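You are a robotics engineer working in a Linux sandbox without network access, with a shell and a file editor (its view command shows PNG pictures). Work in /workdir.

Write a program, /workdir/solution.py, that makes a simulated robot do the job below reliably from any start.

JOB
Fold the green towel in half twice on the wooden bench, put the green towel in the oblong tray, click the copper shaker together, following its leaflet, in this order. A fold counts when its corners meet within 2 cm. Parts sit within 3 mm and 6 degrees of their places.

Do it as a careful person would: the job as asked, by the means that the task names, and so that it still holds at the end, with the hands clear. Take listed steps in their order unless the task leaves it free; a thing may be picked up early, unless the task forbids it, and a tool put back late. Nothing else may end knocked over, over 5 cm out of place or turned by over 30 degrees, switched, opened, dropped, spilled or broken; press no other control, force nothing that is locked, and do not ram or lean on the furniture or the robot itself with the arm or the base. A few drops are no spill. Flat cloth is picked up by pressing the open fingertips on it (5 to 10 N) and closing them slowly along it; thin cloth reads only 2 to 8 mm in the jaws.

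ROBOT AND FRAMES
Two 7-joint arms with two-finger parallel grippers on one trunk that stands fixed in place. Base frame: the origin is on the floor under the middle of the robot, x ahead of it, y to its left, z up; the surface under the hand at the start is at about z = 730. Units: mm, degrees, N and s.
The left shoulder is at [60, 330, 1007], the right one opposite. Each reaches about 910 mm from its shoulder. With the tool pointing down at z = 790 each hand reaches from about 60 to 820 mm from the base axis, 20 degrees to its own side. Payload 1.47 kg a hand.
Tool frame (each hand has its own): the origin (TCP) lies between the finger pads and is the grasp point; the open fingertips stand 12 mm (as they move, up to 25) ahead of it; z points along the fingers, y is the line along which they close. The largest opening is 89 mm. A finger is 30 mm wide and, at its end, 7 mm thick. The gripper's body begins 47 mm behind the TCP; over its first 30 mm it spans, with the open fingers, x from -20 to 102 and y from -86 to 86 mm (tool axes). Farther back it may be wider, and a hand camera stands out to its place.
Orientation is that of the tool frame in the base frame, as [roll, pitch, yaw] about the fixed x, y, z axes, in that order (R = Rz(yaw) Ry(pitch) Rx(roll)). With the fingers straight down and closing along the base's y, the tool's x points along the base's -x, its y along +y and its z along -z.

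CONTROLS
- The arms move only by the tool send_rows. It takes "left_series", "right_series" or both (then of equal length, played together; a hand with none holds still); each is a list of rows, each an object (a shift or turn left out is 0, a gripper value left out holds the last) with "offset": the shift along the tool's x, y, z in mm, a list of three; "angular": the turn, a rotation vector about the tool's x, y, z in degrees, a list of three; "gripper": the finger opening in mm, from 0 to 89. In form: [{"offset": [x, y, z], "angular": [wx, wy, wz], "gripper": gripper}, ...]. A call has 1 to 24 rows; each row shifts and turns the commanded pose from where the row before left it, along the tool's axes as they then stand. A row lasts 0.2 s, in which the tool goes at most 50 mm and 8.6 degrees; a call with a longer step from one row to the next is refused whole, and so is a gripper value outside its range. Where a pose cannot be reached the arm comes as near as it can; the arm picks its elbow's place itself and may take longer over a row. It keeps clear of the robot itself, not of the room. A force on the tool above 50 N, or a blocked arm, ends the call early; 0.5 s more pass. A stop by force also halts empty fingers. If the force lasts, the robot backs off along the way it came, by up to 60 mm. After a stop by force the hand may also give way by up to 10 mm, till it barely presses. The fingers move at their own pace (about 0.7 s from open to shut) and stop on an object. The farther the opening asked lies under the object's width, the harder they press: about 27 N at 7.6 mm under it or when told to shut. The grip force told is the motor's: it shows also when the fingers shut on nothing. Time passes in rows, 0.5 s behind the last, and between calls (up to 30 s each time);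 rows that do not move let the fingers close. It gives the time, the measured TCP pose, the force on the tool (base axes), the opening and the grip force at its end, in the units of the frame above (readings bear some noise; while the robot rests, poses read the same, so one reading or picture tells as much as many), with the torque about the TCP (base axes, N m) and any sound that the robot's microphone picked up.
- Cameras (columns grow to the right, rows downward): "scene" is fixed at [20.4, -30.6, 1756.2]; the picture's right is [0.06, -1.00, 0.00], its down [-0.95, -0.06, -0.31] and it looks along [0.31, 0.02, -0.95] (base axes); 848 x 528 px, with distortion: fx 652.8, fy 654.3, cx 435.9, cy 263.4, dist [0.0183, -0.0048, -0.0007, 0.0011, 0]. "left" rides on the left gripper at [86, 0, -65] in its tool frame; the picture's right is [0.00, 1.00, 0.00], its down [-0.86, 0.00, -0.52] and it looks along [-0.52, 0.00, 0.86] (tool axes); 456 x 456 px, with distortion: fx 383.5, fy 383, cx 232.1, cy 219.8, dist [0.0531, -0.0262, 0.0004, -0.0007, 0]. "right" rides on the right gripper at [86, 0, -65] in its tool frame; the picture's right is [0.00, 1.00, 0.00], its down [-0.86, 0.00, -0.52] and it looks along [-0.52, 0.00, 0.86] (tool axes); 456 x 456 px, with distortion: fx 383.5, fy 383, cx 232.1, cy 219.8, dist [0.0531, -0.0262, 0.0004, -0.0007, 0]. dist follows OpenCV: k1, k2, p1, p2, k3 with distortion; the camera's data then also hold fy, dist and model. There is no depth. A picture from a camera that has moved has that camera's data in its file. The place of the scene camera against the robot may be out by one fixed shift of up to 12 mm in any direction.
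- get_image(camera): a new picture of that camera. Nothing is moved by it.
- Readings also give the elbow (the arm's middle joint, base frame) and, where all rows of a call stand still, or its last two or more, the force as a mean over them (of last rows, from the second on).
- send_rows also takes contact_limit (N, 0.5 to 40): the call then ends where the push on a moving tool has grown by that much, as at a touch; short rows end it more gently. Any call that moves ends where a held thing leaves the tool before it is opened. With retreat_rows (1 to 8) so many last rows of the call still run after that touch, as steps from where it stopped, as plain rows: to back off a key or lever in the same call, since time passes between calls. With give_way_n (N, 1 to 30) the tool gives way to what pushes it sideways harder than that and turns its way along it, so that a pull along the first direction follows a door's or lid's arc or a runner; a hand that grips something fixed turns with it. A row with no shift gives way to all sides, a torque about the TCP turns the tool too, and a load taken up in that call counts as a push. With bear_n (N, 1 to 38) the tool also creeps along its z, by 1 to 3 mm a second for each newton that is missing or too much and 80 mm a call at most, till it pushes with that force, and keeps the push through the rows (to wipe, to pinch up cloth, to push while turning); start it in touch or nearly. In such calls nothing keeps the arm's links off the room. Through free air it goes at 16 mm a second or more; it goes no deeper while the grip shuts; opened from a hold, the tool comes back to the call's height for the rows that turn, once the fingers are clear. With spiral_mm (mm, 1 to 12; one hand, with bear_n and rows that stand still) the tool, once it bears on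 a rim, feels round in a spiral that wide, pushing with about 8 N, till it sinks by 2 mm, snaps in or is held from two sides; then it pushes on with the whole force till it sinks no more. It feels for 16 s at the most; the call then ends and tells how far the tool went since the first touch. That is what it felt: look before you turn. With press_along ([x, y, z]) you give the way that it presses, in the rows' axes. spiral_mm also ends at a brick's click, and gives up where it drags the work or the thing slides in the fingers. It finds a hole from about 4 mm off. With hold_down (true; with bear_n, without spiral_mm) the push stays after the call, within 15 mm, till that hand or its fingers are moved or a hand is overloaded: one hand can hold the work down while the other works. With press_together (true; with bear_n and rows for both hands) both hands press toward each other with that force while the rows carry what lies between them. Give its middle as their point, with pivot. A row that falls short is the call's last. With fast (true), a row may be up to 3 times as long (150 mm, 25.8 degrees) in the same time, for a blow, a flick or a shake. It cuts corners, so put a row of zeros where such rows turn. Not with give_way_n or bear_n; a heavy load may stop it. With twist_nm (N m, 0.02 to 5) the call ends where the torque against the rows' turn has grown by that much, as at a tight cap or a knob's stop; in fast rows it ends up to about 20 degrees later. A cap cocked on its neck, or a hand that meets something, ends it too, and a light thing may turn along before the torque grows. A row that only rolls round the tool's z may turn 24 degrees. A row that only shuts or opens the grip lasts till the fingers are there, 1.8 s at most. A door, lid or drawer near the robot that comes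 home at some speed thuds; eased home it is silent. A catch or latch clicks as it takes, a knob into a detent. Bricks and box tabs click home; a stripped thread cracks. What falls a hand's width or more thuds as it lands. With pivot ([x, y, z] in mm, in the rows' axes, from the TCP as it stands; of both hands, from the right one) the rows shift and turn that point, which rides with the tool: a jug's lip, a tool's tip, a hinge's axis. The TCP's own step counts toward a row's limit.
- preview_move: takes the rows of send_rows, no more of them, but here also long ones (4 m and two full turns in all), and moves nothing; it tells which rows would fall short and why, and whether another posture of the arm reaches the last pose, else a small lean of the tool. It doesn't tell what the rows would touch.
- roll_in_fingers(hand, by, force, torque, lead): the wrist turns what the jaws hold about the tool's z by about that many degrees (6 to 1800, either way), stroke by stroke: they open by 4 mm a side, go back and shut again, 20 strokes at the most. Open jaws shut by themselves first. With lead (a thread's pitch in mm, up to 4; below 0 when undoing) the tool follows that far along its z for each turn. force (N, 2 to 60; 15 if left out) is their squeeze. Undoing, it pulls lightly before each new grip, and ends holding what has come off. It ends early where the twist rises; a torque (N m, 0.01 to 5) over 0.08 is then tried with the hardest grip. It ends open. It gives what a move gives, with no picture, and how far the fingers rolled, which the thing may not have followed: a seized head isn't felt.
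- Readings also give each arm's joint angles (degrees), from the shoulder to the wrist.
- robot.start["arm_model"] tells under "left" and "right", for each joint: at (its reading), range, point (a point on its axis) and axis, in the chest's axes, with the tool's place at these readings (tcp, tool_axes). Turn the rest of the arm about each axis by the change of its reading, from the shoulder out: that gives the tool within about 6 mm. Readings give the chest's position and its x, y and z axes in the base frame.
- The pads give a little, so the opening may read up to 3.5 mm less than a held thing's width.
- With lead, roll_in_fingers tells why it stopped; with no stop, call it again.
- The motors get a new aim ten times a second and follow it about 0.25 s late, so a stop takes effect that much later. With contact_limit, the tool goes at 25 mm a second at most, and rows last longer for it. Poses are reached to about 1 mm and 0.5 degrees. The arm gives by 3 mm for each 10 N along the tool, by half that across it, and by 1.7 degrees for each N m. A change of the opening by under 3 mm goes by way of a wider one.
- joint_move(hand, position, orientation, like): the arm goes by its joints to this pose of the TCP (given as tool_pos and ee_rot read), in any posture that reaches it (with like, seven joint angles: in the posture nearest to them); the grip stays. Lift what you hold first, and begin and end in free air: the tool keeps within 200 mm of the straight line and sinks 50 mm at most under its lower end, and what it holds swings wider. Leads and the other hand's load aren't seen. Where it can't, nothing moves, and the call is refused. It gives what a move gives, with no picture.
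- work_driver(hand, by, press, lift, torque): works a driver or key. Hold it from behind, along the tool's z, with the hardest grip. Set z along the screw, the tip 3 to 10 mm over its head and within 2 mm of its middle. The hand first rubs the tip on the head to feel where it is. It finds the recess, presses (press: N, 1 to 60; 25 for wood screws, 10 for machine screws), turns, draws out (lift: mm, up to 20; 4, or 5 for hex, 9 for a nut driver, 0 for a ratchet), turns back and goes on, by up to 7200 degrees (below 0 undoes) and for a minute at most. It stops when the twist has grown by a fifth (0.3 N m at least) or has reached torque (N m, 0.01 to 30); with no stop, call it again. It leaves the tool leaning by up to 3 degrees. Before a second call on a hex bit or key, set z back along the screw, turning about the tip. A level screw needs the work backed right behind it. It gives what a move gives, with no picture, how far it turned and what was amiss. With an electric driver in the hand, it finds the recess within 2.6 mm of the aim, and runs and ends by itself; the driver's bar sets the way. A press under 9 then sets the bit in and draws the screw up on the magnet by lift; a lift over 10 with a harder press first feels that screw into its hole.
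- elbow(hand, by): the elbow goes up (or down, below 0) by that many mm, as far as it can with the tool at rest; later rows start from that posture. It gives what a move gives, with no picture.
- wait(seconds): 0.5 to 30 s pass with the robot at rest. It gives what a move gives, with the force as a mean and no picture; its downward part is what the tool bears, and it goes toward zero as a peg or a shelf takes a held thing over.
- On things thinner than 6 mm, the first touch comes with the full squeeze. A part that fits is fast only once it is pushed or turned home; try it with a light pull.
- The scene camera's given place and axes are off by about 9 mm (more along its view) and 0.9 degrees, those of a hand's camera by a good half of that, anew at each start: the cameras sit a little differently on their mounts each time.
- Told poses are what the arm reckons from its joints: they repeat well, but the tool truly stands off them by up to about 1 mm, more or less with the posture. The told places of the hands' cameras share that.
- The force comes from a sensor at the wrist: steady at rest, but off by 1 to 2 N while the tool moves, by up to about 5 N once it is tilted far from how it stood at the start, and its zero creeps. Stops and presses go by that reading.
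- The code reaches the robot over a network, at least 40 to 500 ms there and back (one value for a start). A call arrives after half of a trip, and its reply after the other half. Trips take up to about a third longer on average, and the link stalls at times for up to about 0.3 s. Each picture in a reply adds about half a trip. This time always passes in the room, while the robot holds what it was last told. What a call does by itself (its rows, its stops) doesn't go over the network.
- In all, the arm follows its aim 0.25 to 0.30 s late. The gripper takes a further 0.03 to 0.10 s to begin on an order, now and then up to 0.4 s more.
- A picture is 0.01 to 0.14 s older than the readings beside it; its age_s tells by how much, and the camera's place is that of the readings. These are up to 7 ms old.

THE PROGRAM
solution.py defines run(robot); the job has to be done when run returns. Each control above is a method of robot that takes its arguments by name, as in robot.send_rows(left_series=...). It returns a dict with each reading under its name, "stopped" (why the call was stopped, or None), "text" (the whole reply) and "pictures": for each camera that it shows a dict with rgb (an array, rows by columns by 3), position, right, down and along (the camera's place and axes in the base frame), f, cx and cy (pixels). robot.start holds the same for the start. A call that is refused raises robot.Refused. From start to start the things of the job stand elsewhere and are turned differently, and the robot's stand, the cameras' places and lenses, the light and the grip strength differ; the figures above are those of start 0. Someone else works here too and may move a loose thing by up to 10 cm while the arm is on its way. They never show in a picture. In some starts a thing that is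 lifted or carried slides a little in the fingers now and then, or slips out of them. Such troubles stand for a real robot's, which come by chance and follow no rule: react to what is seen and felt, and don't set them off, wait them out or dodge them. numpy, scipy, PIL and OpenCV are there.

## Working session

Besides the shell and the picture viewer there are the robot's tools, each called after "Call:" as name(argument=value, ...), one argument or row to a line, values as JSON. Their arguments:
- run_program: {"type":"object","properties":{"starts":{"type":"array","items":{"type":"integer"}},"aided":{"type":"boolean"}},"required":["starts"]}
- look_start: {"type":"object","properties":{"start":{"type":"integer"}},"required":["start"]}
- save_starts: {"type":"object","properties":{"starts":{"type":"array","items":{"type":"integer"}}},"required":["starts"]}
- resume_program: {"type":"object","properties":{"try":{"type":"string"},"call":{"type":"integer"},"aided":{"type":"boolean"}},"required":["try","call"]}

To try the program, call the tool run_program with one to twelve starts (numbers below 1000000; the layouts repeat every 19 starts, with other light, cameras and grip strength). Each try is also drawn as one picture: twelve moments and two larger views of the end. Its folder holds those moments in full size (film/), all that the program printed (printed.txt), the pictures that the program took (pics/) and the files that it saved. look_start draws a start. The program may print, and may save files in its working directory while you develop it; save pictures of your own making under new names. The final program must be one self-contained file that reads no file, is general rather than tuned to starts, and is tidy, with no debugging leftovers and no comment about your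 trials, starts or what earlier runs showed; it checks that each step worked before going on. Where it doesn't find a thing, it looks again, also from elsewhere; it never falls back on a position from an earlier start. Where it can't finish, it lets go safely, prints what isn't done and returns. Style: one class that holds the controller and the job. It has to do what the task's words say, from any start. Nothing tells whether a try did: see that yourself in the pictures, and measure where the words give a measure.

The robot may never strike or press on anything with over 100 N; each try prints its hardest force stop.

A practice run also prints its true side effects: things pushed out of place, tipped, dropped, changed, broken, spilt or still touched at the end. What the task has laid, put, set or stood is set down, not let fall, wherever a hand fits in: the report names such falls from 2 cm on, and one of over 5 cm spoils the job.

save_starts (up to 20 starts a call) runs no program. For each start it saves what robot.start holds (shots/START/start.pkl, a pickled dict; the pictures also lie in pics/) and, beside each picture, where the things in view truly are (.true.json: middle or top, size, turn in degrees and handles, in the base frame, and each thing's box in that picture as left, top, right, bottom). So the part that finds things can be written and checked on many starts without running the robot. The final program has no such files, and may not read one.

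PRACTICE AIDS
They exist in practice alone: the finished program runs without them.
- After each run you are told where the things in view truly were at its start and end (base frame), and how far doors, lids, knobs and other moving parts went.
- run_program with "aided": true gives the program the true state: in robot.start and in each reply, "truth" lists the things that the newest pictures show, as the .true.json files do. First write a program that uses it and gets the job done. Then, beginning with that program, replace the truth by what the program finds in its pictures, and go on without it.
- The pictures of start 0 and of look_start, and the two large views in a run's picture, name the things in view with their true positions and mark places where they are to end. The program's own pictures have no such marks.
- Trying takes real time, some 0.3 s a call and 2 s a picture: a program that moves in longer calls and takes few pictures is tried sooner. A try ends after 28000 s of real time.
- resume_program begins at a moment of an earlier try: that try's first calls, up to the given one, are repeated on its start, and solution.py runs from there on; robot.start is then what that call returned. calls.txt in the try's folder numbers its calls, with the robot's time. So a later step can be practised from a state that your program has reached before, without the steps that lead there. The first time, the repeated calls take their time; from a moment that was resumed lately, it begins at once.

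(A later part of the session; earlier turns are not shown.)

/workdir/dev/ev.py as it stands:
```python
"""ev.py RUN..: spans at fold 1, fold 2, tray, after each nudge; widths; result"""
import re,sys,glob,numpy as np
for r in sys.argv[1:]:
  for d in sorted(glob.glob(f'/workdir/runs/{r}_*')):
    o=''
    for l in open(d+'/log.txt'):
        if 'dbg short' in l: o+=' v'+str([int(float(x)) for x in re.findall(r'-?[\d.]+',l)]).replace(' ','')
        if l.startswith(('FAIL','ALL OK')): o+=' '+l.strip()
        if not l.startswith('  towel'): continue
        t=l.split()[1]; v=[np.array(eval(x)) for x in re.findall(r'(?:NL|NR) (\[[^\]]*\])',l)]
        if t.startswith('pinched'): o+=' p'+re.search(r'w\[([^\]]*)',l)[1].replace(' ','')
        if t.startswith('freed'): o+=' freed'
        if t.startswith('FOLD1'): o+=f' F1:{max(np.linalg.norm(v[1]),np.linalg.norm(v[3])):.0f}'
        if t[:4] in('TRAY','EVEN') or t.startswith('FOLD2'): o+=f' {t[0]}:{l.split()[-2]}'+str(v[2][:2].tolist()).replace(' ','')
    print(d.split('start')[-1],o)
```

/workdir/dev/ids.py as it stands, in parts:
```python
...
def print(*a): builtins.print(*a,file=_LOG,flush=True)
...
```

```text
truly, at the end (base frame, mm): green towel middle [557.0, 326.0, 741.0], its own corners [[448.0, 279.0, 736.0], [450.0, 283.0, 735.0], [450.0, 278.0, 741.0], [441.0, 282.0, 739.0]], 24% lying open; wooden bench top [699.0, -301.0, 730.0], turned 90.0 degrees; tray top [557.0, 325.0, 734.0], turned -92.0 degrees; shaker boot middle [616.0, -306.0, 739.0], turned -133.0 degrees; shaker tin middle [642.0, -427.0, 774.0], turned -113.0 degrees; strainer middle [518.0, -366.0, 737.0], turned -82.0 degrees; shaker dome middle [738.0, -314.0, 751.0], turned 172.0 degrees; shaker cap middle [448.0, -403.0, 739.0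], turned 95.0 degrees; blue box right front ear middle [463.0, -554.0, 731.0], turned to -0.0 degrees (shut 90.0, open 0.0); ring handle middle [555.0, 530.0, 760.0], turned 90.0 degrees; blue box right side middle [463.0, -666.0, 731.0], turned to 0.0 degrees (shut 90.0, open 0.0); blue box inner wall middle [578.0, -501.0, 731.0], turned to 0.0 degrees (shut 90.0, open 0.0); blue box wall top middle [578.0, -528.0, 731.0], turned to -0.0 degrees (shut 90.0, open 0.0); cover ring middle [555.0, 605.0, 736.0], turned 90.0 degrees; blue box front wall middle [578.0, -555.0, 731.0], turned to -0.0 degrees (shut 90.0, open 0.0); oblong tray middle [557.0, 325.0, 740.0], turned -92.0 degrees
truly, parts that move: blue box right front ear turns from 90 (shut) to 0 (open) degrees: -0 at the start, -0 to -0 on the way, -0 at the end; blue box right side turns from 90 (shut) to 0 (open) degrees: 0 at the start, 0 to 0 on the way, 0 at the end; blue box inner wall turns from 90 (shut) to 0 (open) degrees: 0 at the start, 0 to 0 on the way, 0 at the end; blue box wall top turns from 90 (shut) to 0 (open) degrees: -0 at the start, -0 to -0 on the way, -0 at the end; blue box front wall turns from 90 (shut) to 0 (open) degrees: -0 at the start, -0 to -0 on the way, -0 at the end; blue box left front ear turns from 90 (shut) to 0 (open) degrees: -0 at the start, -0 to -0 on the way, -0 at the end

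start 142: the program ran to its end; ended at 231 s after 115 calls; force stops 0; side effects: none; picture: runs/125_start142/film.png
truly, at the start (base frame, mm): green towel middle [534.0, 84.0, 731.0], its own corners [[697.0, 295.0, 731.0], [397.0, 305.0, 731.0], [378.0, -117.0, 731.0], [678.0, -127.0, 732.0]], 100% lying open; wooden bench top [649.0, -201.0, 730.0], turned 90.0 degrees; tray top [559.0, 409.0, 734.0], turned -90.0 degrees; shaker boot middle [574.0, -214.0, 739.0], turned 88.0 degrees; shaker tin middle [545.0, -310.0, 774.0], turned -145.0 degrees; strainer middle [430.0, -239.0, 737.0], turned 93.0 degrees; shaker dome middle [692.0, -240.0, 751.0], turned 143.0 degrees; shaker cap middle [414.0, -318.0, 739.0], turned 138.0 degrees; blue box inner wall middle [528.0, -401.0, 731.0], turned to 0.0 degrees (shut 90.0, open 0.0); blue box right front ear middle [413.0, -454.0, 731.0], turned to -0.0 degrees (shut 90.0, open 0.0); blue box wall top middle [528.0, -428.0, 731.0], turned to -0.0 degrees (shut 90.0, open 0.0); blue box front wall middle [528.0, -455.0, 731.0], turned to -0.0 degrees (shut 90.0, open 0.0)
truly, at the end (base frame, mm): green towel middle [560.0, 413.0, 742.0], its own corners [[453.0, 353.0, 736.0], [462.0, 353.0, 735.0], [457.0, 353.0, 741.0], [452.0, 351.0, 738.0]], 24% lying open; wooden bench top [649.0, -201.0, 730.0], turned 90.0 degrees; tray top [559.0, 409.0, 734.0], turned -91.0 degrees; shaker boot middle [574.0, -214.0, 739.0], turned 88.0 degrees; shaker tin middle [545.0, -310.0, 774.0], turned -145.0 degrees; strainer middle [430.0, -239.0, 737.0], turned 93.0 degrees; shaker dome middle [692.0, -240.0, 751.0], turned 143.0 degrees; shaker cap middle [414.0, -318.0, 739.0], turned 138.0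 degrees; blue box right front ear middle [413.0, -454.0, 731.0], turned to -0.0 degrees (shut 90.0, open 0.0); blue box right side middle [413.0, -566.0, 731.0], turned to 0.0 degrees (shut 90.0, open 0.0); blue box front wall middle [528.0, -455.0, 731.0], turned to -0.0 degrees (shut 90.0, open 0.0); blue box wall top middle [528.0, -428.0, 731.0], turned to -0.0 degrees (shut 90.0, open 0.0); ring handle middle [505.0, 630.0, 760.0], turned 90.0 degrees; blue box right back ear middle [413.0, -676.0, 731.0], turned to 0.0 degrees (shut 90.0, open 0.0); blue box inner wall middle [528.0, -401.0, 731.0], turned to 0.0 degrees (shut 90.0, open 0.0); blue box middle [528.0, -566.0, 731.0], turned -180.0 degrees
truly, parts that move: blue box inner wall turns from 90 (shut) to 0 (open) degrees: 0 at the start, 0 to 0 on the way, 0 at the end; blue box right front ear turns from 90 (shut) to 0 (open) degrees: -0 at the start, -0 to -0 on the way, -0 at the end; blue box wall top turns from 90 (shut) to 0 (open) degrees: -0 at the start, -0 to -0 on the way, -0 at the end; blue box front wall turns from 90 (shut) to 0 (open) degrees: -0 at the start, -0 to -0 on the way, -0 at the end; blue box right side turns from 90 (shut) to 0 (open) degrees: 0 at the start, 0 to 0 on the way, 0 at the end; blue box right back ear turns from 90 (shut) to 0 (open) degrees: 0 at the start, 0 to 0 on the way, 0 at the end; blue box back wall turns from 90 (shut) to 0 (open) degrees: -0 at the start, -0 to -0 on the way, -0 at the end; blue box left front ear turns from 90 (shut) to 0 (open) degrees: -0 at the start, -0 to -0 on the way, -0 at the end

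start 143: the program ran to its end; ended at 316 s after 160 calls; force stops 0; side effects: none; picture: runs/125_start143/film.png
truly, at the start (base frame, mm): green towel middle [451.0, 96.0, 731.0], its own corners [[603.0, 313.0, 731.0], [307.0, 310.0, 734.0], [302.0, -111.0, 731.0], [602.0, -110.0, 732.0]], 100% lying open; wooden bench top [549.0, -201.0, 730.0], turned 90.0 degrees; tray top [432.0, 408.0, 734.0], turned -91.0 degrees; shaker boot middle [479.0, -192.0, 739.0], turned -111.0 degrees; shaker tin middle [436.0, -315.0, 774.0], turned -77.0 degrees; strainer middle [346.0, -190.0, 737.0], turned 67.0 degrees; shaker dome middle [568.0, -259.0, 751.0], turned -180.0 degrees; shaker cap middle [281.0, -282.0, 739.0], turned -101.0 degrees; blue box inner wall middle [428.0, -401.0, 731.0], turned to 0.0 degrees (shut 90.0, open 0.0); blue box wall top middle [428.0, -428.0, 731.0], turned to -0.0 degrees (shut 90.0, open 0.0); blue box front wall middle [428.0, -455.0, 731.0], turned to -0.0 degrees (shut 90.0, open 0.0); brandy middle [612.0, -380.0, 739.0], turned -90.0 degrees; blue box right front ear middle [313.0, -454.0, 731.0], turned to -0.0 degrees (shut 90.0, open 0.0); blue box left front ear middle [544.0, -454.0, 731.0], turned to -0.0 degrees (shut 90.0, open 0.0); shaker leaflet middle [752.0, -120.0, 863.0], turned -90.0 degrees
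truly, at the end (base frame, mm): green towel middle [437.0, 423.0, 740.0], its own corners [[331.0, 355.0, 736.0], [341.0, 355.0, 735.0], [345.0, 354.0, 744.0], [343.0, 349.0, 738.0]], 25% lying open; wooden bench top [549.0, -201.0, 730.0], turned 90.0 degrees; tray top [433.0, 429.0, 734.0], turned -91.0 degrees; shaker boot middle [479.0, -192.0, 739.0], turned -111.0 degrees; shaker tin middle [436.0, -315.0, 774.0], turned -77.0 degrees; strainer middle [346.0, -190.0, 737.0], turned 67.0 degrees; shaker dome middle [568.0, -259.0, 751.0], turned -180.0 degrees; shaker cap middle [281.0, -282.0, 739.0], turned -101.0 degrees; blue box right front ear middle [313.0, -454.0, 731.0], turned to -0.0 degrees (shut 90.0, open 0.0); blue box right side middle [313.0, -566.0, 731.0], turned to 0.0 degrees (shut 90.0, open 0.0); blue box front wall middle [428.0, -455.0, 731.0], turned to -0.0 degrees (shut 90.0, open 0.0); oblong tray middle [433.0, 429.0, 740.0], turned -91.0 degrees; blue box wall top middle [428.0, -428.0, 731.0], turned to -0.0 degrees (shut 90.0, open 0.0); blue box inner wall middle [428.0, -401.0, 731.0], turned to 0.0 degrees (shut 90.0, open 0.0); ring handle middle [405.0, 630.0, 760.0], turned 90.0 degrees; blue box middle [428.0, -566.0, 731.0], turned -180.0 degrees
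truly, parts that move: blue box inner wall turns from 90 (shut) to 0 (open) degrees: 0 at the start, 0 to 0 on the way, 0 at the end; blue box wall top turns from 90 (shut) to 0 (open) degrees: -0 at the start, -0 to -0 on the way, -0 at the end; blue box front wall turns from 90 (shut) to 0 (open) degrees: -0 at the start, -0 to -0 on the way, -0 at the end; blue box right front ear turns from 90 (shut) to 0 (open) degrees: -0 at the start, -0 to -0 on the way, -0 at the end; blue box left front ear turns from 90 (shut) to 0 (open) degrees: -0 at the start, -0 to -0 on the way, -0 at the end; blue box right side turns from 90 (shut) to 0 (open) degrees: 0 at the start, 0 to 0 on the way, 0 at the end; blue box right back ear turns from 90 (shut) to 0 (open) degrees: 0 at the start, 0 to 0 on the way, 0 at the end; blue box back wall turns from 90 (shut) to 0 (open) degrees: -0 at the start, -0 to -0 on the way, -0 at the end

start 29: the program ran to its end; ended at 435 s after 203 calls; force stops 0; side effects: none; picture: runs/125_start29/film.png
truly, at the start (base frame, mm): green towel middle [451.0, 96.0, 731.0], its own corners [[603.0, 313.0, 731.0], [307.0, 310.0, 734.0], [302.0, -111.0, 731.0], [602.0, -110.0, 732.0]], 100% lying open; wooden bench top [549.0, -201.0, 730.0], turned 90.0 degrees; tray top [432.0, 408.0, 734.0], turned -91.0 degrees; shaker boot middle [479.0, -192.0, 739.0], turned -111.0 degrees; shaker tin middle [436.0, -315.0, 774.0], turned -77.0 degrees; strainer middle [346.0, -190.0, 737.0], turned 67.0 degrees; shaker dome middle [568.0, -259.0, 751.0], turned -180.0 degrees; shaker cap middle [281.0, -282.0, 739.0], turned -101.0 degrees; blue box inner wall middle [428.0, -401.0, 731.0], turned to 0.0 degrees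 (shut 90.0, open 0.0); blue box wall top middle [428.0, -428.0, 731.0], turned to -0.0 degrees (shut 90.0, open 0.0); blue box left front ear middle [544.0, -454.0, 731.0], turned to -0.0 degrees (shut 90.0, open 0.0); blue box front wall middle [428.0, -455.0, 731.0], turned to -0.0 degrees (shut 90.0, open 0.0); brandy middle [612.0, -380.0, 739.0], turned -90.0 degrees; curacao middle [612.0, -485.0, 739.0], turned -90.0 degrees; blue box right front ear middle [313.0, -454.0, 731.0], turned to -0.0 degrees (shut 90.0, open 0.0); blue box left side middle [544.0, -566.0, 731.0], turned to 0.0 degrees (shut 90.0, open 0.0)
truly, at the end (base frame, mm): green towel middle [431.0, 432.0, 748.0], its own corners [[337.0, 305.0, 755.0], [342.0, 311.0, 745.0], [383.0, 423.0, 743.0], [367.0, 427.0, 752.0]], 28% lying open; wooden bench top [549.0, -201.0, 730.0], turned 90.0 degrees; tray top [432.0, 433.0, 734.0], turned -92.0 degrees; shaker boot middle [479.0, -192.0, 739.0], turned -111.0 degrees; shaker tin middle [436.0, -315.0, 774.0], turned -77.0 degrees; strainer middle [346.0, -190.0, 737.0], turned 67.0 degrees; shaker dome middle [568.0, -259.0, 751.0], turned -180.0 degrees; shaker cap middle [281.0, -282.0, 739.0], turned -101.0 degrees; blue box right front ear middle [313.0, -454.0, 731.0], turned to -0.0 degrees (shut 90.0, open 0.0); blue box right side middle [313.0, -566.0, 731.0], turned to 0.0 degrees (shut 90.0, open 0.0); blue box front wall middle [428.0, -455.0, 731.0], turned to -0.0 degrees (shut 90.0, open 0.0); oblong tray middle [432.0, 433.0, 740.0], turned -92.0 degrees; blue box wall top middle [428.0, -428.0, 731.0], turned to -0.0 degrees (shut 90.0, open 0.0); blue box inner wall middle [428.0, -401.0, 731.0], turned to 0.0 degrees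 (shut 90.0, open 0.0); ring handle middle [405.0, 630.0, 760.0], turned 90.0 degrees; blue box middle [428.0, -566.0, 731.0], turned -180.0 degrees
truly, parts that move: blue box inner wall turns from 90 (shut) to 0 (open) degrees: 0 at the start, 0 to 0 on the way, 0 at the end; blue box wall top turns from 90 (shut) to 0 (open) degrees: -0 at the start, -0 to -0 on the way, -0 at the end; blue box left front ear turns from 90 (shut) to 0 (open) degrees: -0 at the start, -0 to -0 on the way, -0 at the end; blue box front wall turns from 90 (shut) to 0 (open) degrees: -0 at the start, -0 to -0 on the way, -0 at the end; blue box right front ear turns from 90 (shut) to 0 (open) degrees: -0 at the start, -0 to -0 on the way, -0 at the end; blue box left side turns from 90 (shut) to 0 (open) degrees: 0 at the start, 0 to 0 on the way, 0 at the end; blue box right side turns from 90 (shut) to 0 (open) degrees: 0 at the start, 0 to 0 on the way, 0 at the end; blue box right back ear turns from 90 (shut) to 0 (open) degrees: 0 at the start, 0 to 0 on the way, 0 at the end

start 99: the program ran to its end; ended at 224 s after 117 calls; force stops 0; side effects: none; picture: runs/125_start99/film.png
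truly, at the start (base frame, mm): green towel middle [455.0, 29.0, 731.0], its own corners [[613.0, 244.0, 731.0], [312.0, 247.0, 731.0], [304.0, -176.0, 731.0], [604.0, -179.0, 732.0]], 100% lying open; wooden bench top [549.0, -251.0, 730.0], turned 90.0 degrees; shaker boot middle [462.0, -243.0, 739.0], turned 174.0 degrees; shaker tin middle [525.0, -385.0, 774.0], turned 73.0 degrees; strainer middle [342.0, -294.0, 737.0], turned 156.0 degrees; shaker dome middle [570.0, -266.0, 751.0], turned 119.0 degrees; shaker cap middle [361.0, -215.0, 739.0], turned -96.0 degrees; blue box inner wall middle [428.0, -451.0, 731.0], turned to 0.0 degrees (shut 90.0, open 0.0); blue box wall top middle [428.0, -478.0, 731.0], turned to -0.0 degrees (shut 90.0, open 0.0); blue box front wall middle [428.0, -505.0, 731.0], turned to -0.0 degrees (shut 90.0, open 0.0); brandy middle [612.0, -430.0, 739.0], turned -90.0 degrees; blue box left front ear middle [544.0, -504.0, 731.0], turned to -0.0 degrees (shut 90.0, open 0.0); blue box right front ear middle [313.0, -504.0, 731.0], turned to -0.0 degrees (shut 90.0, open 0.0); shaker leaflet middle [737.0, -161.0, 863.0], turned -89.0 degrees; curacao middle [612.0, -535.0, 739.0], turned -90.0 degrees; oblong tray middle [427.0, 360.0, 740.0], turned -93.0 degrees
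truly, at the end (base frame, mm): green towel middle [427.0, 365.0, 742.0], its own corners [[319.0, 305.0, 737.0], [324.0, 307.0, 735.0], [329.0, 305.0, 744.0], [321.0, 305.0, 739.0]], 23% lying open; wooden bench top [549.0, -251.0, 730.0], turned 90.0 degrees; tray top [427.0, 360.0, 734.0], turned -93.0 degrees; shaker boot middle [462.0, -243.0, 739.0], turned 174.0 degrees; shaker tin middle [525.0, -385.0, 774.0], turned 73.0 degrees; strainer middle [342.0, -294.0, 737.0], turned 156.0 degrees; shaker dome middle [570.0, -266.0, 751.0], turned 119.0 degrees; shaker cap middle [361.0, -215.0, 739.0], turned -96.0 degrees; blue box right front ear middle [313.0, -504.0, 731.0], turned to -0.0 degrees (shut 90.0, open 0.0); ring handle middle [405.0, 580.0, 760.0], turned 90.0 degrees; blue box wall top middle [428.0, -478.0, 731.0], turned to -0.0 degrees (shut 90.0, open 0.0); blue box inner wall middle [428.0, -451.0, 731.0], turned to 0.0 degrees (shut 90.0, open 0.0); blue box front wall middle [428.0, -505.0, 731.0], turned to -0.0 degrees (shut 90.0, open 0.0); blue box right side middle [313.0, -616.0, 731.0], turned to 0.0 degrees (shut 90.0, open 0.0); oblong tray middle [427.0, 360.0, 740.0], turned -93.0 degrees; green shot cup middle [490.0, 580.0, 758.0], turned 90.0 degrees
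truly, parts that move: blue box inner wall turns from 90 (shut) to 0 (open) degrees: 0 at the start, 0 to 0 on the way, 0 at the end; blue box wall top turns from 90 (shut) to 0 (open) degrees: -0 at the start, -0 to -0 on the way, -0 at the end; blue box front wall turns from 90 (shut) to 0 (open) degrees: -0 at the start, -0 to -0 on the way, -0 at the end; blue box left front ear turns from 90 (shut) to 0 (open) degrees: -0 at the start, -0 to -0 on the way, -0 at the end; blue box right front ear turns from 90 (shut) to 0 (open) degrees: -0 at the start, -0 to -0 on the way, -0 at the end; blue box right side turns from 90 (shut) to 0 (open) degrees: 0 at the start, 0 to 0 on the way, 0 at the end; blue box right back ear turns from 90 (shut) to 0 (open) degrees: 0 at the start, 0 to 0 on the way, 0 at the end; blue box left side turns from 90 (shut) to 0 (open) degrees: 0 at the start, 0 to 0 on the way, 0 at the end

start 100: the program ran to its end; ended at 245 s after 124 calls; force stops 0; side effects: none; picture: runs/125_start100/film.png
truly, at the start (base frame, mm): green towel middle [517.0, 37.0, 731.0], its own corners [[670.0, 255.0, 731.0], [370.0, 252.0, 731.0], [370.0, -171.0, 731.0], [670.0, -168.0, 732.0]], 100% lying open; wooden bench top [599.0, -251.0, 730.0], turned 90.0 degrees; tray top [504.0, 363.0, 734.0], turned -89.0 degrees; shaker boot middle [503.0, -258.0, 739.0], turned 57.0 degrees; shaker tin middle [540.0, -371.0, 774.0], turned 102.0 degrees; strainer middle [405.0, -259.0, 737.0], turned -152.0 degrees; shaker dome middle [603.0, -280.0, 751.0], turned 75.0 degrees; shaker cap middle [369.0, -358.0, 739.0], turned -136.0 degrees; blue box inner wall middle [478.0, -451.0, 731.0], turned to 0.0 degrees (shut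 90.0, open 0.0); blue box wall top middle [478.0, -478.0, 731.0], turned to -0.0 degrees (shut 90.0, open 0.0); blue box front wall middle [478.0, -505.0, 731.0], turned to -0.0 degrees (shut 90.0, open 0.0); blue box right front ear middle [363.0, -504.0, 731.0], turned to -0.0 degrees (shut 90.0, open 0.0); brandy middle [662.0, -429.0, 739.0], turned -90.0 degrees; blue box left front ear middle [594.0, -504.0, 731.0], turned to -0.0 degrees (shut 90.0, open 0.0); shaker leaflet middle [783.0, -135.0, 863.0], turned -86.0 degrees; curacao middle [662.0, -534.0, 739.0], turned -90.0 degrees
truly, at the end (base frame, mm): green towel middle [506.0, 365.0, 740.0], its own corners [[407.0, 296.0, 736.0], [407.0, 304.0, 735.0], [410.0, 292.0, 740.0], [396.0, 295.0, 737.0]], 26% lying open; wooden bench top [599.0, -251.0, 730.0], turned 90.0 degrees; tray top [504.0, 363.0, 734.0], turned -89.0 degrees; shaker boot middle [503.0, -258.0, 739.0], turned 57.0 degrees; shaker tin middle [540.0, -371.0, 774.0], turned 102.0 degrees; strainer middle [405.0, -259.0, 737.0], turned -152.0 degrees; shaker dome middle [603.0, -280.0, 751.0], turned 75.0 degrees; shaker cap middle [369.0, -358.0, 739.0], turned -136.0 degrees; blue box right front ear middle [363.0, -504.0, 731.0], turned to -0.0 degrees (shut 90.0, open 0.0); ring handle middle [455.0, 580.0, 760.0], turned 90.0 degrees; blue box right side middle [363.0, -616.0, 731.0], turned to 0.0 degrees (shut 90.0, open 0.0); blue box wall top middle [478.0, -478.0, 731.0], turned to -0.0 degrees (shut 90.0, open 0.0); blue box inner wall middle [478.0, -451.0, 731.0], turned to 0.0 degrees (shut 90.0, open 0.0); blue box front wall middle [478.0, -505.0, 731.0], turned to -0.0 degrees (shut 90.0, open 0.0); oblong tray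 middle [504.0, 363.0, 740.0], turned -89.0 degrees; blue box middle [478.0, -616.0, 731.0], turned -180.0 degrees
truly, parts that move: blue box inner wall turns from 90 (shut) to 0 (open) degrees: 0 at the start, 0 to 0 on the way, 0 at the end; blue box wall top turns from 90 (shut) to 0 (open) degrees: -0 at the start, -0 to -0 on the way, -0 at the end; blue box front wall turns from 90 (shut) to 0 (open) degrees: -0 at the start, -0 to -0 on the way, -0 at the end; blue box right front ear turns from 90 (shut) to 0 (open) degrees: -0 at the start, -0 to -0 on the way, -0 at the end; blue box left front ear turns from 90 (shut) to 0 (open) degrees: -0 at the start, -0 to -0 on the way, -0 at the end; blue box right side turns from 90 (shut) to 0 (open) degrees: 0 at the start, 0 to 0 on the way, 0 at the end; blue box right back ear turns from 90 (shut) to 0 (open) degrees: 0 at the start, 0 to 0 on the way, 0 at the end; blue box back wall turns from 90 (shut) to 0 (open) degrees: -0 at the start, -0 to -0 on the way, -0 at the end

start 109: the program ran to its end; ended at 236 s after 115 calls; force stops 0; side effects: none; picture: runs/125_start109/film.png
truly, at the start (base frame, mm): green towel middle [457.0, 92.0, 731.0], its own corners [[616.0, 305.0, 731.0], [316.0, 311.0, 731.0], [305.0, -112.0, 731.0], [604.0, -117.0, 732.0]], 100% lying open; wooden bench top [549.0, -201.0, 730.0], turned 90.0 degrees; tray top [491.0, 415.0, 734.0], turned -89.0 degrees; shaker boot middle [418.0, -222.0, 739.0], turned -20.0 degrees; shaker tin middle [519.0, -294.0, 774.0], turned 166.0 degrees; strainer middle [425.0, -321.0, 737.0], turned 69.0 degrees; shaker dome middle [523.0, -195.0, 751.0], turned -98.0 degrees; shaker cap middle [303.0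, -345.0, 739.0], turned -48.0 degrees; blue box inner wall middle [428.0, -401.0, 731.0], turned to 0.0 degrees (shut 90.0, open 0.0); blue box wall top middle [428.0, -428.0, 731.0], turned to -0.0 degrees (shut 90.0, open 0.0); blue box front wall middle [428.0, -455.0, 731.0], turned to -0.0 degrees (shut 90.0, open 0.0); brandy middle [612.0, -380.0, 739.0], turned -90.0 degrees; blue box left front ear middle [544.0, -454.0, 731.0], turned to -0.0 degrees (shut 90.0, open 0.0); blue box right front ear middle [313.0, -454.0, 731.0], turned to -0.0 degrees (shut 90.0, open 0.0); shaker leaflet middle [721.0, -86.0, 863.0], turned -90.0 degrees; curacao middle [612.0, -485.0, 739.0], turned -90.0 degrees
truly, at the end (base frame, mm): green towel middle [490.0, 412.0, 741.0], its own corners [[387.0, 356.0, 736.0], [389.0, 355.0, 735.0], [388.0, 351.0, 742.0], [383.0, 350.0, 737.0]], 24% lying open; wooden bench top [549.0, -201.0, 730.0], turned 90.0 degrees; tray top [491.0, 415.0, 734.0], turned -89.0 degrees; shaker boot middle [418.0, -222.0, 739.0], turned -20.0 degrees; shaker tin middle [519.0, -294.0, 774.0], turned 166.0 degrees; strainer middle [425.0, -321.0, 737.0], turned 69.0 degrees; shaker dome middle [523.0, -195.0, 751.0], turned -98.0 degrees; shaker cap middle [303.0, -345.0, 739.0], turned -48.0 degrees; blue box right front ear middle [313.0, -454.0, 731.0], turned to -0.0 degrees (shut 90.0, open 0.0); blue box right side middle [313.0, -566.0, 731.0], turned to 0.0 degrees (shut 90.0, open 0.0); blue box front wall middle [428.0, -455.0, 731.0], turned to -0.0 degrees (shut 90.0, open 0.0); blue box wall top middle [428.0, -428.0, 731.0], turned to -0.0 degrees (shut 90.0, open 0.0); blue box inner wall middle [428.0, -401.0, 731.0], turned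 to 0.0 degrees (shut 90.0, open 0.0); ring handle middle [405.0, 630.0, 760.0], turned 90.0 degrees; blue box middle [428.0, -566.0, 731.0], turned -180.0 degrees; oblong tray middle [491.0, 415.0, 740.0], turned -89.0 degrees
truly, parts that move: blue box inner wall turns from 90 (shut) to 0 (open) degrees: 0 at the start, 0 to 0 on the way, 0 at the end; blue box wall top turns from 90 (shut) to 0 (open) degrees: -0 at the start, -0 to -0 on the way, -0 at the end; blue box front wall turns from 90 (shut) to 0 (open) degrees: -0 at the start, -0 to -0 on the way, -0 at the end; blue box left front ear turns from 90 (shut) to 0 (open) degrees: -0 at the start, -0 to -0 on the way, -0 at the end; blue box right front ear turns from 90 (shut) to 0 (open) degrees: -0 at the start, -0 to -0 on the way, -0 at the end; blue box right side turns from 90 (shut) to 0 (open) degrees: 0 at the start, 0 to 0 on the way, 0 at the end; blue box right back ear turns from 90 (shut) to 0 (open) degrees: 0 at the start, 0 to 0 on the way, 0 at the end; blue box left side turns from 90 (shut) to 0 (open) degrees: 0 at the start, 0 to 0 on the way, 0 at the end

start 35: the program ran to its end; ended at 291 s after 129 calls; force stops 0; side effects: none; picture: runs/125_start35/film.png
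truly, at the start (base frame, mm): green towel middle [505.0, 129.0, 731.0], its own corners [[663.0, 344.0, 731.0], [362.0, 347.0, 731.0], [354.0, -76.0, 731.0], [654.0, -79.0, 732.0]], 100% lying open; wooden bench top [599.0, -151.0, 730.0], turned 90.0 degrees; tray top [550.0, 450.0, 734.0], turned -90.0 degrees; shaker boot middle [472.0, -175.0, 739.0], turned 39.0 degrees; shaker tin middle [456.0, -278.0, 774.0], turned 164.0 degrees; strainer middle [360.0, -131.0, 737.0], turned -27.0 degrees; shaker dome middle [626.0, -163.0, 751.0], turned 150.0 degrees; shaker cap middle [634.0, -247.0, 739.0], turned -128.0 degrees; brandy middle [662.0, -330.0, 739.0], turned -90.0 degrees; blue box left front ear middle [594.0, -404.0, 731.0], turned to -0.0 degrees (shut 90.0, open 0.0); blue box inner wall middle [478.0, -351.0, 731.0], turned to 0.0 degrees (shut 90.0, open 0.0); blue box wall top middle [478.0, -378.0, 731.0], turned to -0.0 degrees (shut 90.0, open 0.0); curacao middle [662.0, -435.0, 739.0], turned -90.0 degrees; blue box front wall middle [478.0, -406.0, 731.0], turned to -0.0 degrees (shut 90.0, open 0.0); blue box left side middle [594.0, -516.0, 731.0], turned to 0.0 degrees (shut 90.0, open 0.0); blue box middle [478.0, -516.0, 731.0], turned 180.0 degrees
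truly, at the end (base frame, mm): green towel middle [552.0, 450.0, 741.0], its own corners [[450.0, 385.0, 736.0], [456.0, 384.0, 735.0], [452.0, 388.0, 747.0], [444.0, 388.0, 737.0]], 24% lying open; wooden bench top [599.0, -151.0, 730.0], turned 90.0 degrees; tray top [551.0, 453.0, 734.0], turned -91.0 degrees; shaker boot middle [472.0, -175.0, 739.0], turned 39.0 degrees; shaker tin middle [456.0, -278.0, 774.0], turned 164.0 degrees; strainer middle [360.0, -131.0, 737.0], turned -27.0 degrees; shaker dome middle [626.0, -163.0, 751.0], turned 150.0 degrees; shaker cap middle [634.0, -247.0, 739.0], turned -128.0 degrees; blue box right side middle [362.0, -516.0, 731.0], turned to 0.0 degrees (shut 90.0, open 0.0); blue box right front ear middle [362.0, -404.0, 731.0], turned to -0.0 degrees (shut 90.0, open 0.0); blue box right back ear middle [363.0, -627.0, 731.0], turned to 0.0 degrees (shut 90.0, open 0.0); blue box middle [478.0, -516.0, 731.0], turned 180.0 degrees; blue box front wall middle [478.0, -406.0, 731.0], turned to -0.0 degrees (shut 90.0, open 0.0); blue box wall top middle [478.0, -378.0, 731.0], turned to -0.0 degrees (shut 90.0, open 0.0); blue box inner wall middle [478.0, -351.0, 731.0], turned to 0.0 degrees (shut 90.0, open 0.0); blue box back wall middle [478.0, -627.0, 731.0], turned to -0.0 degrees (shut 90.0, open 0.0)
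truly, parts that move: blue box left front ear turns from 90 (shut) to 0 (open) degrees: -0 at the start, -0 to -0 on the way, -0 at the end; blue box inner wall turns from 90 (shut) to 0 (open) degrees: 0 at the start, 0 to 0 on the way, 0 at the end; blue box wall top turns from 90 (shut) to 0 (open) degrees: -0 at the start, -0 to -0 on the way, -0 at the end; blue box front wall turns from 90 (shut) to 0 (open) degrees: -0 at the start, -0 to -0 on the way, -0 at the end; blue box left side turns from 90 (shut) to 0 (open) degrees: 0 at the start, 0 to 0 on the way, 0 at the end; blue box right side turns from 90 (shut) to 0 (open) degrees: 0 at the start, 0 to 0 on the way, 0 at the end; blue box right front ear turns from 90 (shut) to 0 (open) degrees: -0 at the start, -0 to -0 on the way, -0 at the end; blue box right back ear turns from 90 (shut) to 0 (open) degrees: 0 at the start, 0 to 0 on the way, 0 at the end

start 37: the program ran to its end; ended at 248 s after 108 calls; force stops 0; side effects: none; picture: runs/125_start37/film.png
truly, at the start (base frame, mm): green towel middle [543.0, 72.0, 731.0], its own corners [[708.0, 281.0, 731.0], [409.0, 295.0, 731.0], [385.0, -127.0, 731.0], [684.0, -141.0, 732.0]], 100% lying open; wooden bench top [649.0, -201.0, 730.0], turned 90.0 degrees; shaker boot middle [648.0, -273.0, 739.0], turned 91.0 degrees; shaker tin middle [570.0, -189.0, 774.0], turned 19.0 degrees; strainer middle [557.0, -331.0, 737.0], turned 17.0 degrees; shaker dome middle [436.0, -205.0, 751.0], turned 147.0 degrees; shaker cap middle [453.0, -335.0, 739.0], turned -124.0 degrees; blue box inner wall middle [528.0, -401.0, 731.0], turned to 0.0 degrees (shut 90.0, open 0.0); blue box right front ear middle [413.0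, -454.0, 731.0], turned to -0.0 degrees (shut 90.0, open 0.0); blue box wall top middle [528.0, -428.0, 731.0], turned to -0.0 degrees (shut 90.0, open 0.0); blue box front wall middle [528.0, -455.0, 731.0], turned to -0.0 degrees (shut 90.0, open 0.0); blue box right side middle [413.0, -566.0, 731.0], turned to 0.0 degrees (shut 90.0, open 0.0); blue box left front ear middle [644.0, -454.0, 731.0], turned to -0.0 degrees (shut 90.0, open 0.0); oblong tray middle [513.0, 420.0, 740.0], turned -86.0 degrees; blue box middle [528.0, -566.0, 731.0], turned -180.0 degrees; brandy middle [712.0, -379.0, 739.0], turned -90.0 degrees
truly, at the end (base frame, mm): green towel middle [510.0, 418.0, 741.0], its own corners [[408.0, 353.0, 737.0], [412.0, 344.0, 735.0], [414.0, 356.0, 743.0], [408.0, 354.0, 738.0]], 26% lying open; wooden bench top [649.0, -201.0, 730.0], turned 90.0 degrees; tray top [513.0, 420.0, 734.0], turned -86.0 degrees; shaker boot middle [648.0, -273.0, 739.0], turned 91.0 degrees; shaker tin middle [570.0, -189.0, 774.0], turned 19.0 degrees; strainer middle [557.0, -331.0, 737.0], turned 17.0 degrees; shaker dome middle [436.0, -205.0, 751.0], turned 147.0 degrees; shaker cap middle [453.0, -335.0, 739.0], turned -124.0 degrees; blue box right front ear middle [413.0, -454.0, 731.0], turned to -0.0 degrees (shut 90.0, open 0.0); blue box right side middle [413.0, -566.0, 731.0], turned to 0.0 degrees (shut 90.0, open 0.0); oblong tray middle [513.0, 420.0, 740.0], turned -86.0 degrees; blue box front wall middle [528.0, -455.0, 731.0], turned to -0.0 degrees (shut 90.0, open 0.0); blue box wall top middle [528.0, -428.0, 731.0], turned to -0.0 degrees (shut 90.0, open 0.0); ring handle middle [505.0, 630.0, 760.0], turned 90.0 degrees; blue box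 right back ear middle [413.0, -676.0, 731.0], turned to 0.0 degrees (shut 90.0, open 0.0); blue box inner wall middle [528.0, -401.0, 731.0], turned to 0.0 degrees (shut 90.0, open 0.0)
truly, parts that move: blue box inner wall turns from 90 (shut) to 0 (open) degrees: 0 at the start, 0 to 0 on the way, 0 at the end; blue box right front ear turns from 90 (shut) to 0 (open) degrees: -0 at the start, -0 to -0 on the way, -0 at the end; blue box wall top turns from 90 (shut) to 0 (open) degrees: -0 at the start, -0 to -0 on the way, -0 at the end; blue box front wall turns from 90 (shut) to 0 (open) degrees: -0 at the start, -0 to -0 on the way, -0 at the end; blue box right side turns from 90 (shut) to 0 (open) degrees: 0 at the start, 0 to 0 on the way, 0 at the end; blue box left front ear turns from 90 (shut) to 0 (open) degrees: -0 at the start, -0 to -0 on the way, -0 at the end; blue box back wall turns from 90 (shut) to 0 (open) degrees: -0 at the start, -0 to -0 on the way, -0 at the end; blue box right back ear turns from 90 (shut) to 0 (open) degrees: 0 at the start, 0 to 0 on the way, 0 at the end
```

```bash
cd /workdir/dev; python3 ev.py 125; python3 s3.py 125;  grep "  towel\|dbg ins" ../runs/125_start29/log.txt | cut -c9-130 | grep -A9 FOLD2; grep -n "lay_in_tray" ../runs/125_start29/log.txt | cut -c1-150 | head -14
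```

```text
100  p3.2,2.7 F1:16 p2.7 p4.4 F:25[-23,-8] p8.8 T:15[5,-10] E:15[3,-12] v[-14,-4] ALL OK
102  p2.8,2.8 F1:10 p9.6 p8.0 F:12[-6,-7] p9.6 T:16[4,10] E:17[2,10] v[-14,-10] ALL OK
104  p4.8,3.2 F1:12 p8.4 F:11[-7,-2] p8.4 T:8[0,-2] E:9[-1,-2] v[-9,-3] ALL OK
107  p2.4,2.9 F1:13 p7.2 F:11[-3,-3] p7.7 T:9[1,0] E:9[0,1] v[-7,-5] ALL OK
108  p2.9,2.9 F1:11 p8.0 F:11[-6,-4] p9.9 T:10[0,-5] E:10[0,-5] v[-11,-3] ALL OK
109  p3.2,2.9 F1:13 p3.6 F:20[-13,-3] p7.6 T:9[1,-4] E:8[-1,-4] v[-5,-5] ALL OK
142  p3.6,2.7 F1:15 p7.5 F:11[2,-1] p8.1 T:8[-2,2] E:11[-5,0] v[-8,-5] ALL OK
143  freed p2.8,4.8 F1:19 p6.8 F:18[-13,-7] p10.8 T:29[5,27] E:27[-1,25] v[-4,-26] E:16[4,-1] v[-10,-7] ALL OK
29  freed p2.9,2.9 F1:18 p5.2 F:23[-17,-8] p12.0 T:64[21,51] E:66[13,56] p3.6 T:69[19,56] p4.0 T:96[30,84] E:96[29,85] p7.6 T:131[49,113] E:127[41,112] FAIL the towel does not lie inside the tray
35  p3.5,3.9 F1:23 p5.9 F:16[1,1] p8.2 T:19[-2,17] E:23[-5,20] v[-9,-19] E:13[-4,4] v[-8,-5] ALL OK
37  p2.8,2.8 F1:11 p5.3 F:16[-8,-10] p10.9 T:16[6,13] E:15[2,12] v[-4,-16] ALL OK
99  p2.9,2.9 F1:14 p6.5 F:16[-2,-10] p10.8 T:14[7,1] E:12[5,-2] v[-12,-1] ALL OK
125_100  w2.7 flap 17 hand 27 F1 -14 vis   0 | F2 -16 -21 -23 s25 | pre -15 -20 -23 w 8.8 | end  -8  -9 -12 s15
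125_102  w2.8 flap 30 hand 21 F1  -7 vis  -4 | F2  -8  -4  -6 s12 | pre  -7  -3  -5 w 9.6 | end   2  14  10 s17
125_104  w3.2 flap 20 hand 25 F1 -10 vis  -3 | F2 -11  -9  -7 s11 | pre -11  -9  -7 w 8.4 | end  -3  -3  -2 s 9
125_107  w2.9 flap 27 hand 25 F1  -8 vis  -6 | F2  -8 -10  -3 s11 | pre  -8 -10  -4 w 7.7 | end   3   1   1 s 9
125_108  w2.9 flap 18 hand 27 F1 -10 vis  -3 | F2 -10  -5  -6 s11 | pre  -9  -4  -5 w 9.9 | end  -4  -1  -5 s10
125_109  w2.9 flap 18 hand 26 F1 -12 vis  -4 | F2 -11 -20 -13 s20 | pre -11 -19 -14 w 7.6 | end   1  -5  -4 s 8
125_142  w2.7 flap 29 hand 25 F1  -6 vis  -3 | F2  -6  -5   2 s11 | pre  -7  -7   1 w 8.1 | end   0  -2   0 s11
125_143  w4.8 flap 12 hand 27 F1 -14 vis   9 | F2 -18 -15 -13 s18 | pre -18 -15 -13 w10.8 | end   4   8  25 s27
125_29   w2.9 flap  1 hand 26 F1 -14 vis  -9 | F2 -23 -16 -17 s23 | pre -22 -16 -18 w12.0 | end  -6 116 112 s127
125_35   w3.9 flap 28 hand 24 F1 -10 vis  -2 | F2 -10  -9   1 s16 | pre -10  -9   0 w 8.2 | end   2   7  20 s23
125_37   w2.8 flap 23 hand 24 F1  -8 vis  -7 | F2  -8 -12  -8 s16 | pre  -8 -12  -7 w10.9 | end   9  10  12 s15
125_99   w2.9 flap 27 hand 27 F1 -11 vis   0 | F2 -10 -10  -2 s16 | pre -11 -11  -3 w10.8 | end  -2  -2  -2 s12
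[  3.1  20.9  25.4 -10.3  -2.6 -11.6 -11.3  -7.9  15.8 -11.4 -11.2  -8.2   9.4  -0.2  11.2  12.9  23.6]
[ 0.6  8.1  1.7  2.7  4.4  4.7  5.4  7.1  4.7  4.5  5.2  7.   1.4  4.5 32.3 31.6 31.7]
[-3.8  7.9 -5.9 10.  -3.9  8.9  7.9  7.8 -8.2  8.9  7.7  8.1 -3.7  4.8 -3.4 -3.8 -4.6]
FOLD2 NL [311, 306, 731] FL-NL [-23, 0, 0] NR-NL [-17, -8, 10] FR-NR [1, 9, -7] top 752 open 0.27 span 23 23
slid ((56.0, -59.0)) NL [320, 93, 731] FL-NL [-2, -22, 0] NR-NL [7, -18, 10] FR-NR [-9, 2, -7] top 752 open 0.27 span 22 2
pinched w[12.0] NL [326, 85, 731] FL-NL [-1, -23, 0] NR-NL [8, -19, 9] FR-NR [-10, 2, -6] top 776 open 0.21 span 23 23
lifted w11.5 NL [324, 85, 731] FL-NL [-2, -22, 6] NR-NL [8, -5, 7] FR-NR [-10, 3, -5] top 820 open 0.2 span 23 22
down NL [330, 315, 745] FL-NL [1, -9, 8] NR-NL [21, 50, 1] FR-NR [-9, 1, -1] top 793 open 0.25 span 63 62
opened NL [330, 316, 746] FL-NL [0, -8, 10] NR-NL [21, 51, -1] FR-NR [-10, 2, 0] top 783 open 0.27 span 64 63
TRAY NL [330, 316, 746] FL-NL [0, -8, 10] NR-NL [21, 51, -1] FR-NR [-10, 2, 0] top 783 open 0.27 span 64 63
slid ((0.0, 0.0)) NL [331, 316, 746] FL-NL [-1, -8, 10] NR-NL [13, 56, 0] FR-NR [-5, 0, -1] top 773 open 0.28 span 66 66
EVENpat NL [331, 316, 746] FL-NL [-1, -8, 10] NR-NL [13, 56, 0] FR-NR [-5, 0, -1] top 773 open 0.28 span 66 66
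nside 33.09 [173.44 191.32 214.13]
180:#132 [lay_in_tray<do] joint_move t=283.6 l [421.1, 177.0, 900.1] [-1, 0, 0] F[-0.1, 0.4, 0.5] w88.8 g0.1 J[23, -10, 0, 139, 0, 51, 22] M[-0.08, -0
185:#136 [lay_in_tray<do]  t=295.5 l [420.3, 143.0, 801.4] [1, 0, 1] F[0.2, 0.1, 0.0] w11.5 g23.8 J[27, 6, 0, 141, 0, 34, 29] M[-0.02, 0.04, -0.01]
187:#137 [lay_in_tray<do]  t=301.3 l [424.7, 376.4, 806.8] [2, 0, 0] F[-0.3, 0.3, 0.3] w11.5 g23.7 J[9, -2, -16, 150, -1, 32, -5] M[-0.07, -0.03, -0.0
188:#138 [lay_in_tray<do]  t=303.2 l [424.9, 425.0, 807.8] [2, 0, 0] F[-0.2, 0.7, 0.2] w11.5 g23.9 J[5, 0, -20, 148, 0, 33, -13] M[-0.11, -0.03, 0.0]
195:#142 [slide<lay_in_tray] joint_move t=312.5 l [428.0, 485.4, 910.0] [89, 0, 0] F[0.0, 0.1, -0.2] w43.9 g0.0 J[-21, -9, -2, 137, 0, 52, 66] M[-0.02
198:#145 [slide<lay_in_tray] B t=318.4 l [427.5, 485.3, 760.6] [89, 0, 0] F[-2.6, 0.7, 5.7] w35.2 g0.8 J[-21, 11, -2, 144, 1, 25, 65] M[-0.08, 0.06, -
210:#152 [lay_in_tray<do] joint_move t=330.5 l [423.6, 469.3, 900.4] [-3, 0, 0] F[-0.2, 0.6, -0.3] w88.8 g0.1 J[-22, -10, 1, 140, 0, 51, -25] M[-0.09,
215:#156 [lay_in_tray<do]  t=342.4 l [423.7, 437.2, 801.0] [1, 0, 1] F[0.2, 1.0, 0.1] w3.1 g27.7 J[-17, 1, 1, 147, 0, 32, -15] M[-0.15, 0.03, -0.03]
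231:#165 [lay_in_tray<do] joint_move t=357.6 l [436.6, 451.3, 900.3] [-6, 0, 0] F[-0.2, 0.7, 0.4] w88.8 g0.0 J[-19, -9, 1, 138, 0, 51, -24] M[-0.1, -0
236:#169 [lay_in_tray<do]  t=369.1 l [433.0, 417.6, 802.7] [1, -1, 0] F[-0.4, 0.3, -0.1] w4.0 g28.0 J[-14, 2, 0, 146, 1, 33, -13] M[-0.07, -0.07, -0.0
238:#170 [lay_in_tray<do]  t=370.5 l [431.6, 439.0, 808.3] [1, 0, 0] F[-0.1, 0.4, 0.4] w4.0 g27.8 J[-15, 1, -1, 145, 0, 33, -15] M[-0.08, -0.02, -0.04
245:#174 [slide<lay_in_tray] joint_move t=379.3 l [432.7, 501.6, 909.8] [89, 0, 0] F[-0.3, 0.6, 0.2] w43.9 g0.0 J[-24, -7, -1, 135, 0, 52, 64] M[-0.08
248:#177 [slide<lay_in_tray] B t=385.1 l [432.7, 502.2, 766.1] [88, 0, 0] F[-0.1, 1.4, 2.2] w35.2 g0.5 J[-23, 12, -2, 141, 1, 27, 63] M[-0.03, 0.05, -
260:#184 [lay_in_tray<do] joint_move t=396.5 l [428.6, 460.1, 900.1] [-8, 0, 0] F[0.1, 0.4, 0.6] w88.8 g0.1 J[-20, -10, 0, 139, 0, 51, -28] M[-0.06, 0
```

```bash
cd /workdir/dev; cat > s5.py <<'E'
"""s5.py RUN..: fold 1, left hand, in towel axes"""
import sys,glob,re,numpy as np
rows=[];N=[]
for r in sys.argv[1:]:
  for d in sorted(glob.glob(f'/workdir/runs/{r}_*')):
    S={}; prev=None; H={}; txt=open(d+'/log.txt').read(); G={}
    for l in txt.split('\n'):
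        if l[:1]=='#':
            for m in re.finditer(r' ([lr]) (\[.*?\]) \[.*?\] F(\[.*?\]) w\S+ g(\S+)',l): H[m[1]]=np.array(eval(m[2])); G[m[1]]=(eval(m[3]),float(m[4]))
        if not l.startswith('  towel'): continue
        t=l.split()[1]; NL,FL,NR,FR=[np.array(eval(x)) for x in re.findall(r'(?:NL|NR) (\[[^\]]*\])',l)]; cur=dict(NL=NL,FL=NL+FL,NR=NL+NR,FR=NL+NR+FR,G=dict(G),**H)
        if 'FOLD1' not in S:
            for k in('pinched','over','down','opened','FOLD1'):
                if t.startswith(k): S[k]=cur
            if t.startswith('pinched'): w=eval(re.search(r'w(\[[^\]]*\])',l)[1])
    if 'FOLD1' not in S or 'freed' in txt: continue
    P,O,D,Op,F=[S[k] for k in('pinched','over','down','opened','FOLD1')]
    L=(P['NL']-P['NR'])[:2]; L=L/np.linalg.norm(L); A=np.array([L[1],-L[0]]); x=lambda v:v[:2]@A; y=lambda v:v[:2]@L
    sh={'124':3,'125':-2,'097':1,'103':0}.get(r,0)
    rows.append([x(F['FL']-F['NL'])-sh,x(D['l']-D['NL'])-sh,x(D['l']-F['FL']),x(F['NL']-D['NL']),x(P['l']-P['NL']),y(P['l']-P['NL']),x(P['FL']-P['l']),x(O['FL']-O['l']),O['FL'][2]-O['l'][2],w[1],P['l'][2],P['G']['l'][0][2],P['G']['l'][1],x(O['NL']-P['NL']),y(F['FL']-F['NL']),y(D['l']-D['NL']),y(D['r']-D['NR']),x(F['FR']-F['NR'])-(3 if r=='124' else 0),y(F['FR']-F['NR'])]); N.append(d[14:])
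names='F1 hand U NLmove pinchx pinchy flap overx overz w z Fz grip NLdrag FLy handy rhandy FRo FRy'.split()
A=np.array(rows,float); C=np.corrcoef(A.T); print(len(A))
for i,n in enumerate(names): print(f'{n:7s} {A[:,i].mean():6.1f} {A[:,i].std():4.1f}  F1 {C[0,i]:5.2f}  U {C[2,i]:5.2f}  FRo {C[-2,i]:5.2f}')
np.save('s5.npy',A)
by={}
for n,a in zip(N,A): by.setdefault(int(n.split('start')[1]),[]).append(int(round(a[0])))
print({k:v for k,v in by.items() if len(v)>1})
E
python3 s5.py 103 122 123 124 125
```

```text
54
F1        -7.1  2.7  F1  1.00  U -0.71  FRo -0.05
hand      29.8  1.3  F1  0.11  U  0.30  FRo  0.34
U         37.0  3.2  F1 -0.71  U  1.00  FRo  0.03
NLmove    -0.1  1.9  F1 -0.15  U -0.47  FRo  0.25
pinchx   261.6  1.4  F1  0.25  U -0.16  FRo -0.01
pinchy   -54.8  1.8  F1 -0.32  U  0.21  FRo  0.51
flap      20.8  4.2  F1  0.34  U -0.26  FRo -0.58
overx     17.7  2.6  F1  0.36  U -0.30  FRo -0.55
overz    -19.2  2.2  F1 -0.05  U  0.05  FRo -0.08
w          3.1  0.6  F1 -0.36  U  0.33  FRo -0.01
z        756.0  0.4  F1  0.15  U -0.02  FRo  0.28
Fz         6.9  0.6  F1 -0.05  U -0.05  FRo  0.11
grip       8.3  5.4  F1  0.24  U -0.21  FRo -0.05
NLdrag   -15.6  2.0  F1 -0.03  U -0.05  FRo -0.28
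FLy       -0.1  2.3  F1  0.63  U -0.48  FRo -0.67
handy    -53.2  1.7  F1  0.03  U -0.03  FRo -0.20
rhandy    59.3  1.3  F1  0.09  U  0.13  FRo  0.01
FRo       -5.4  3.3  F1 -0.05  U  0.03  FRo  1.00
FRy        6.9  2.3  F1  0.67  U -0.48  FRo -0.66
{100: [-11, -12], 101: [-8, -11], 102: [-6, -6, -5], 103: [-6, -7, -8], 104: [-2, -3, -12, -3, -8], 107: [-4, -3, -11, -6], 108: [-4, -3, -4, -4, -8], 109: [-10, -10], 98: [-7, -9], 99: [-13, -9], 123: [-7, -5, -5], 142: [-7, -8, -14, -4], 25: [-5, -6], 28: [-10, -7], 47: [-6, -9, -8], 69: [-6, -5], 85: [-3, -9], 9: [-8, -7]}
```

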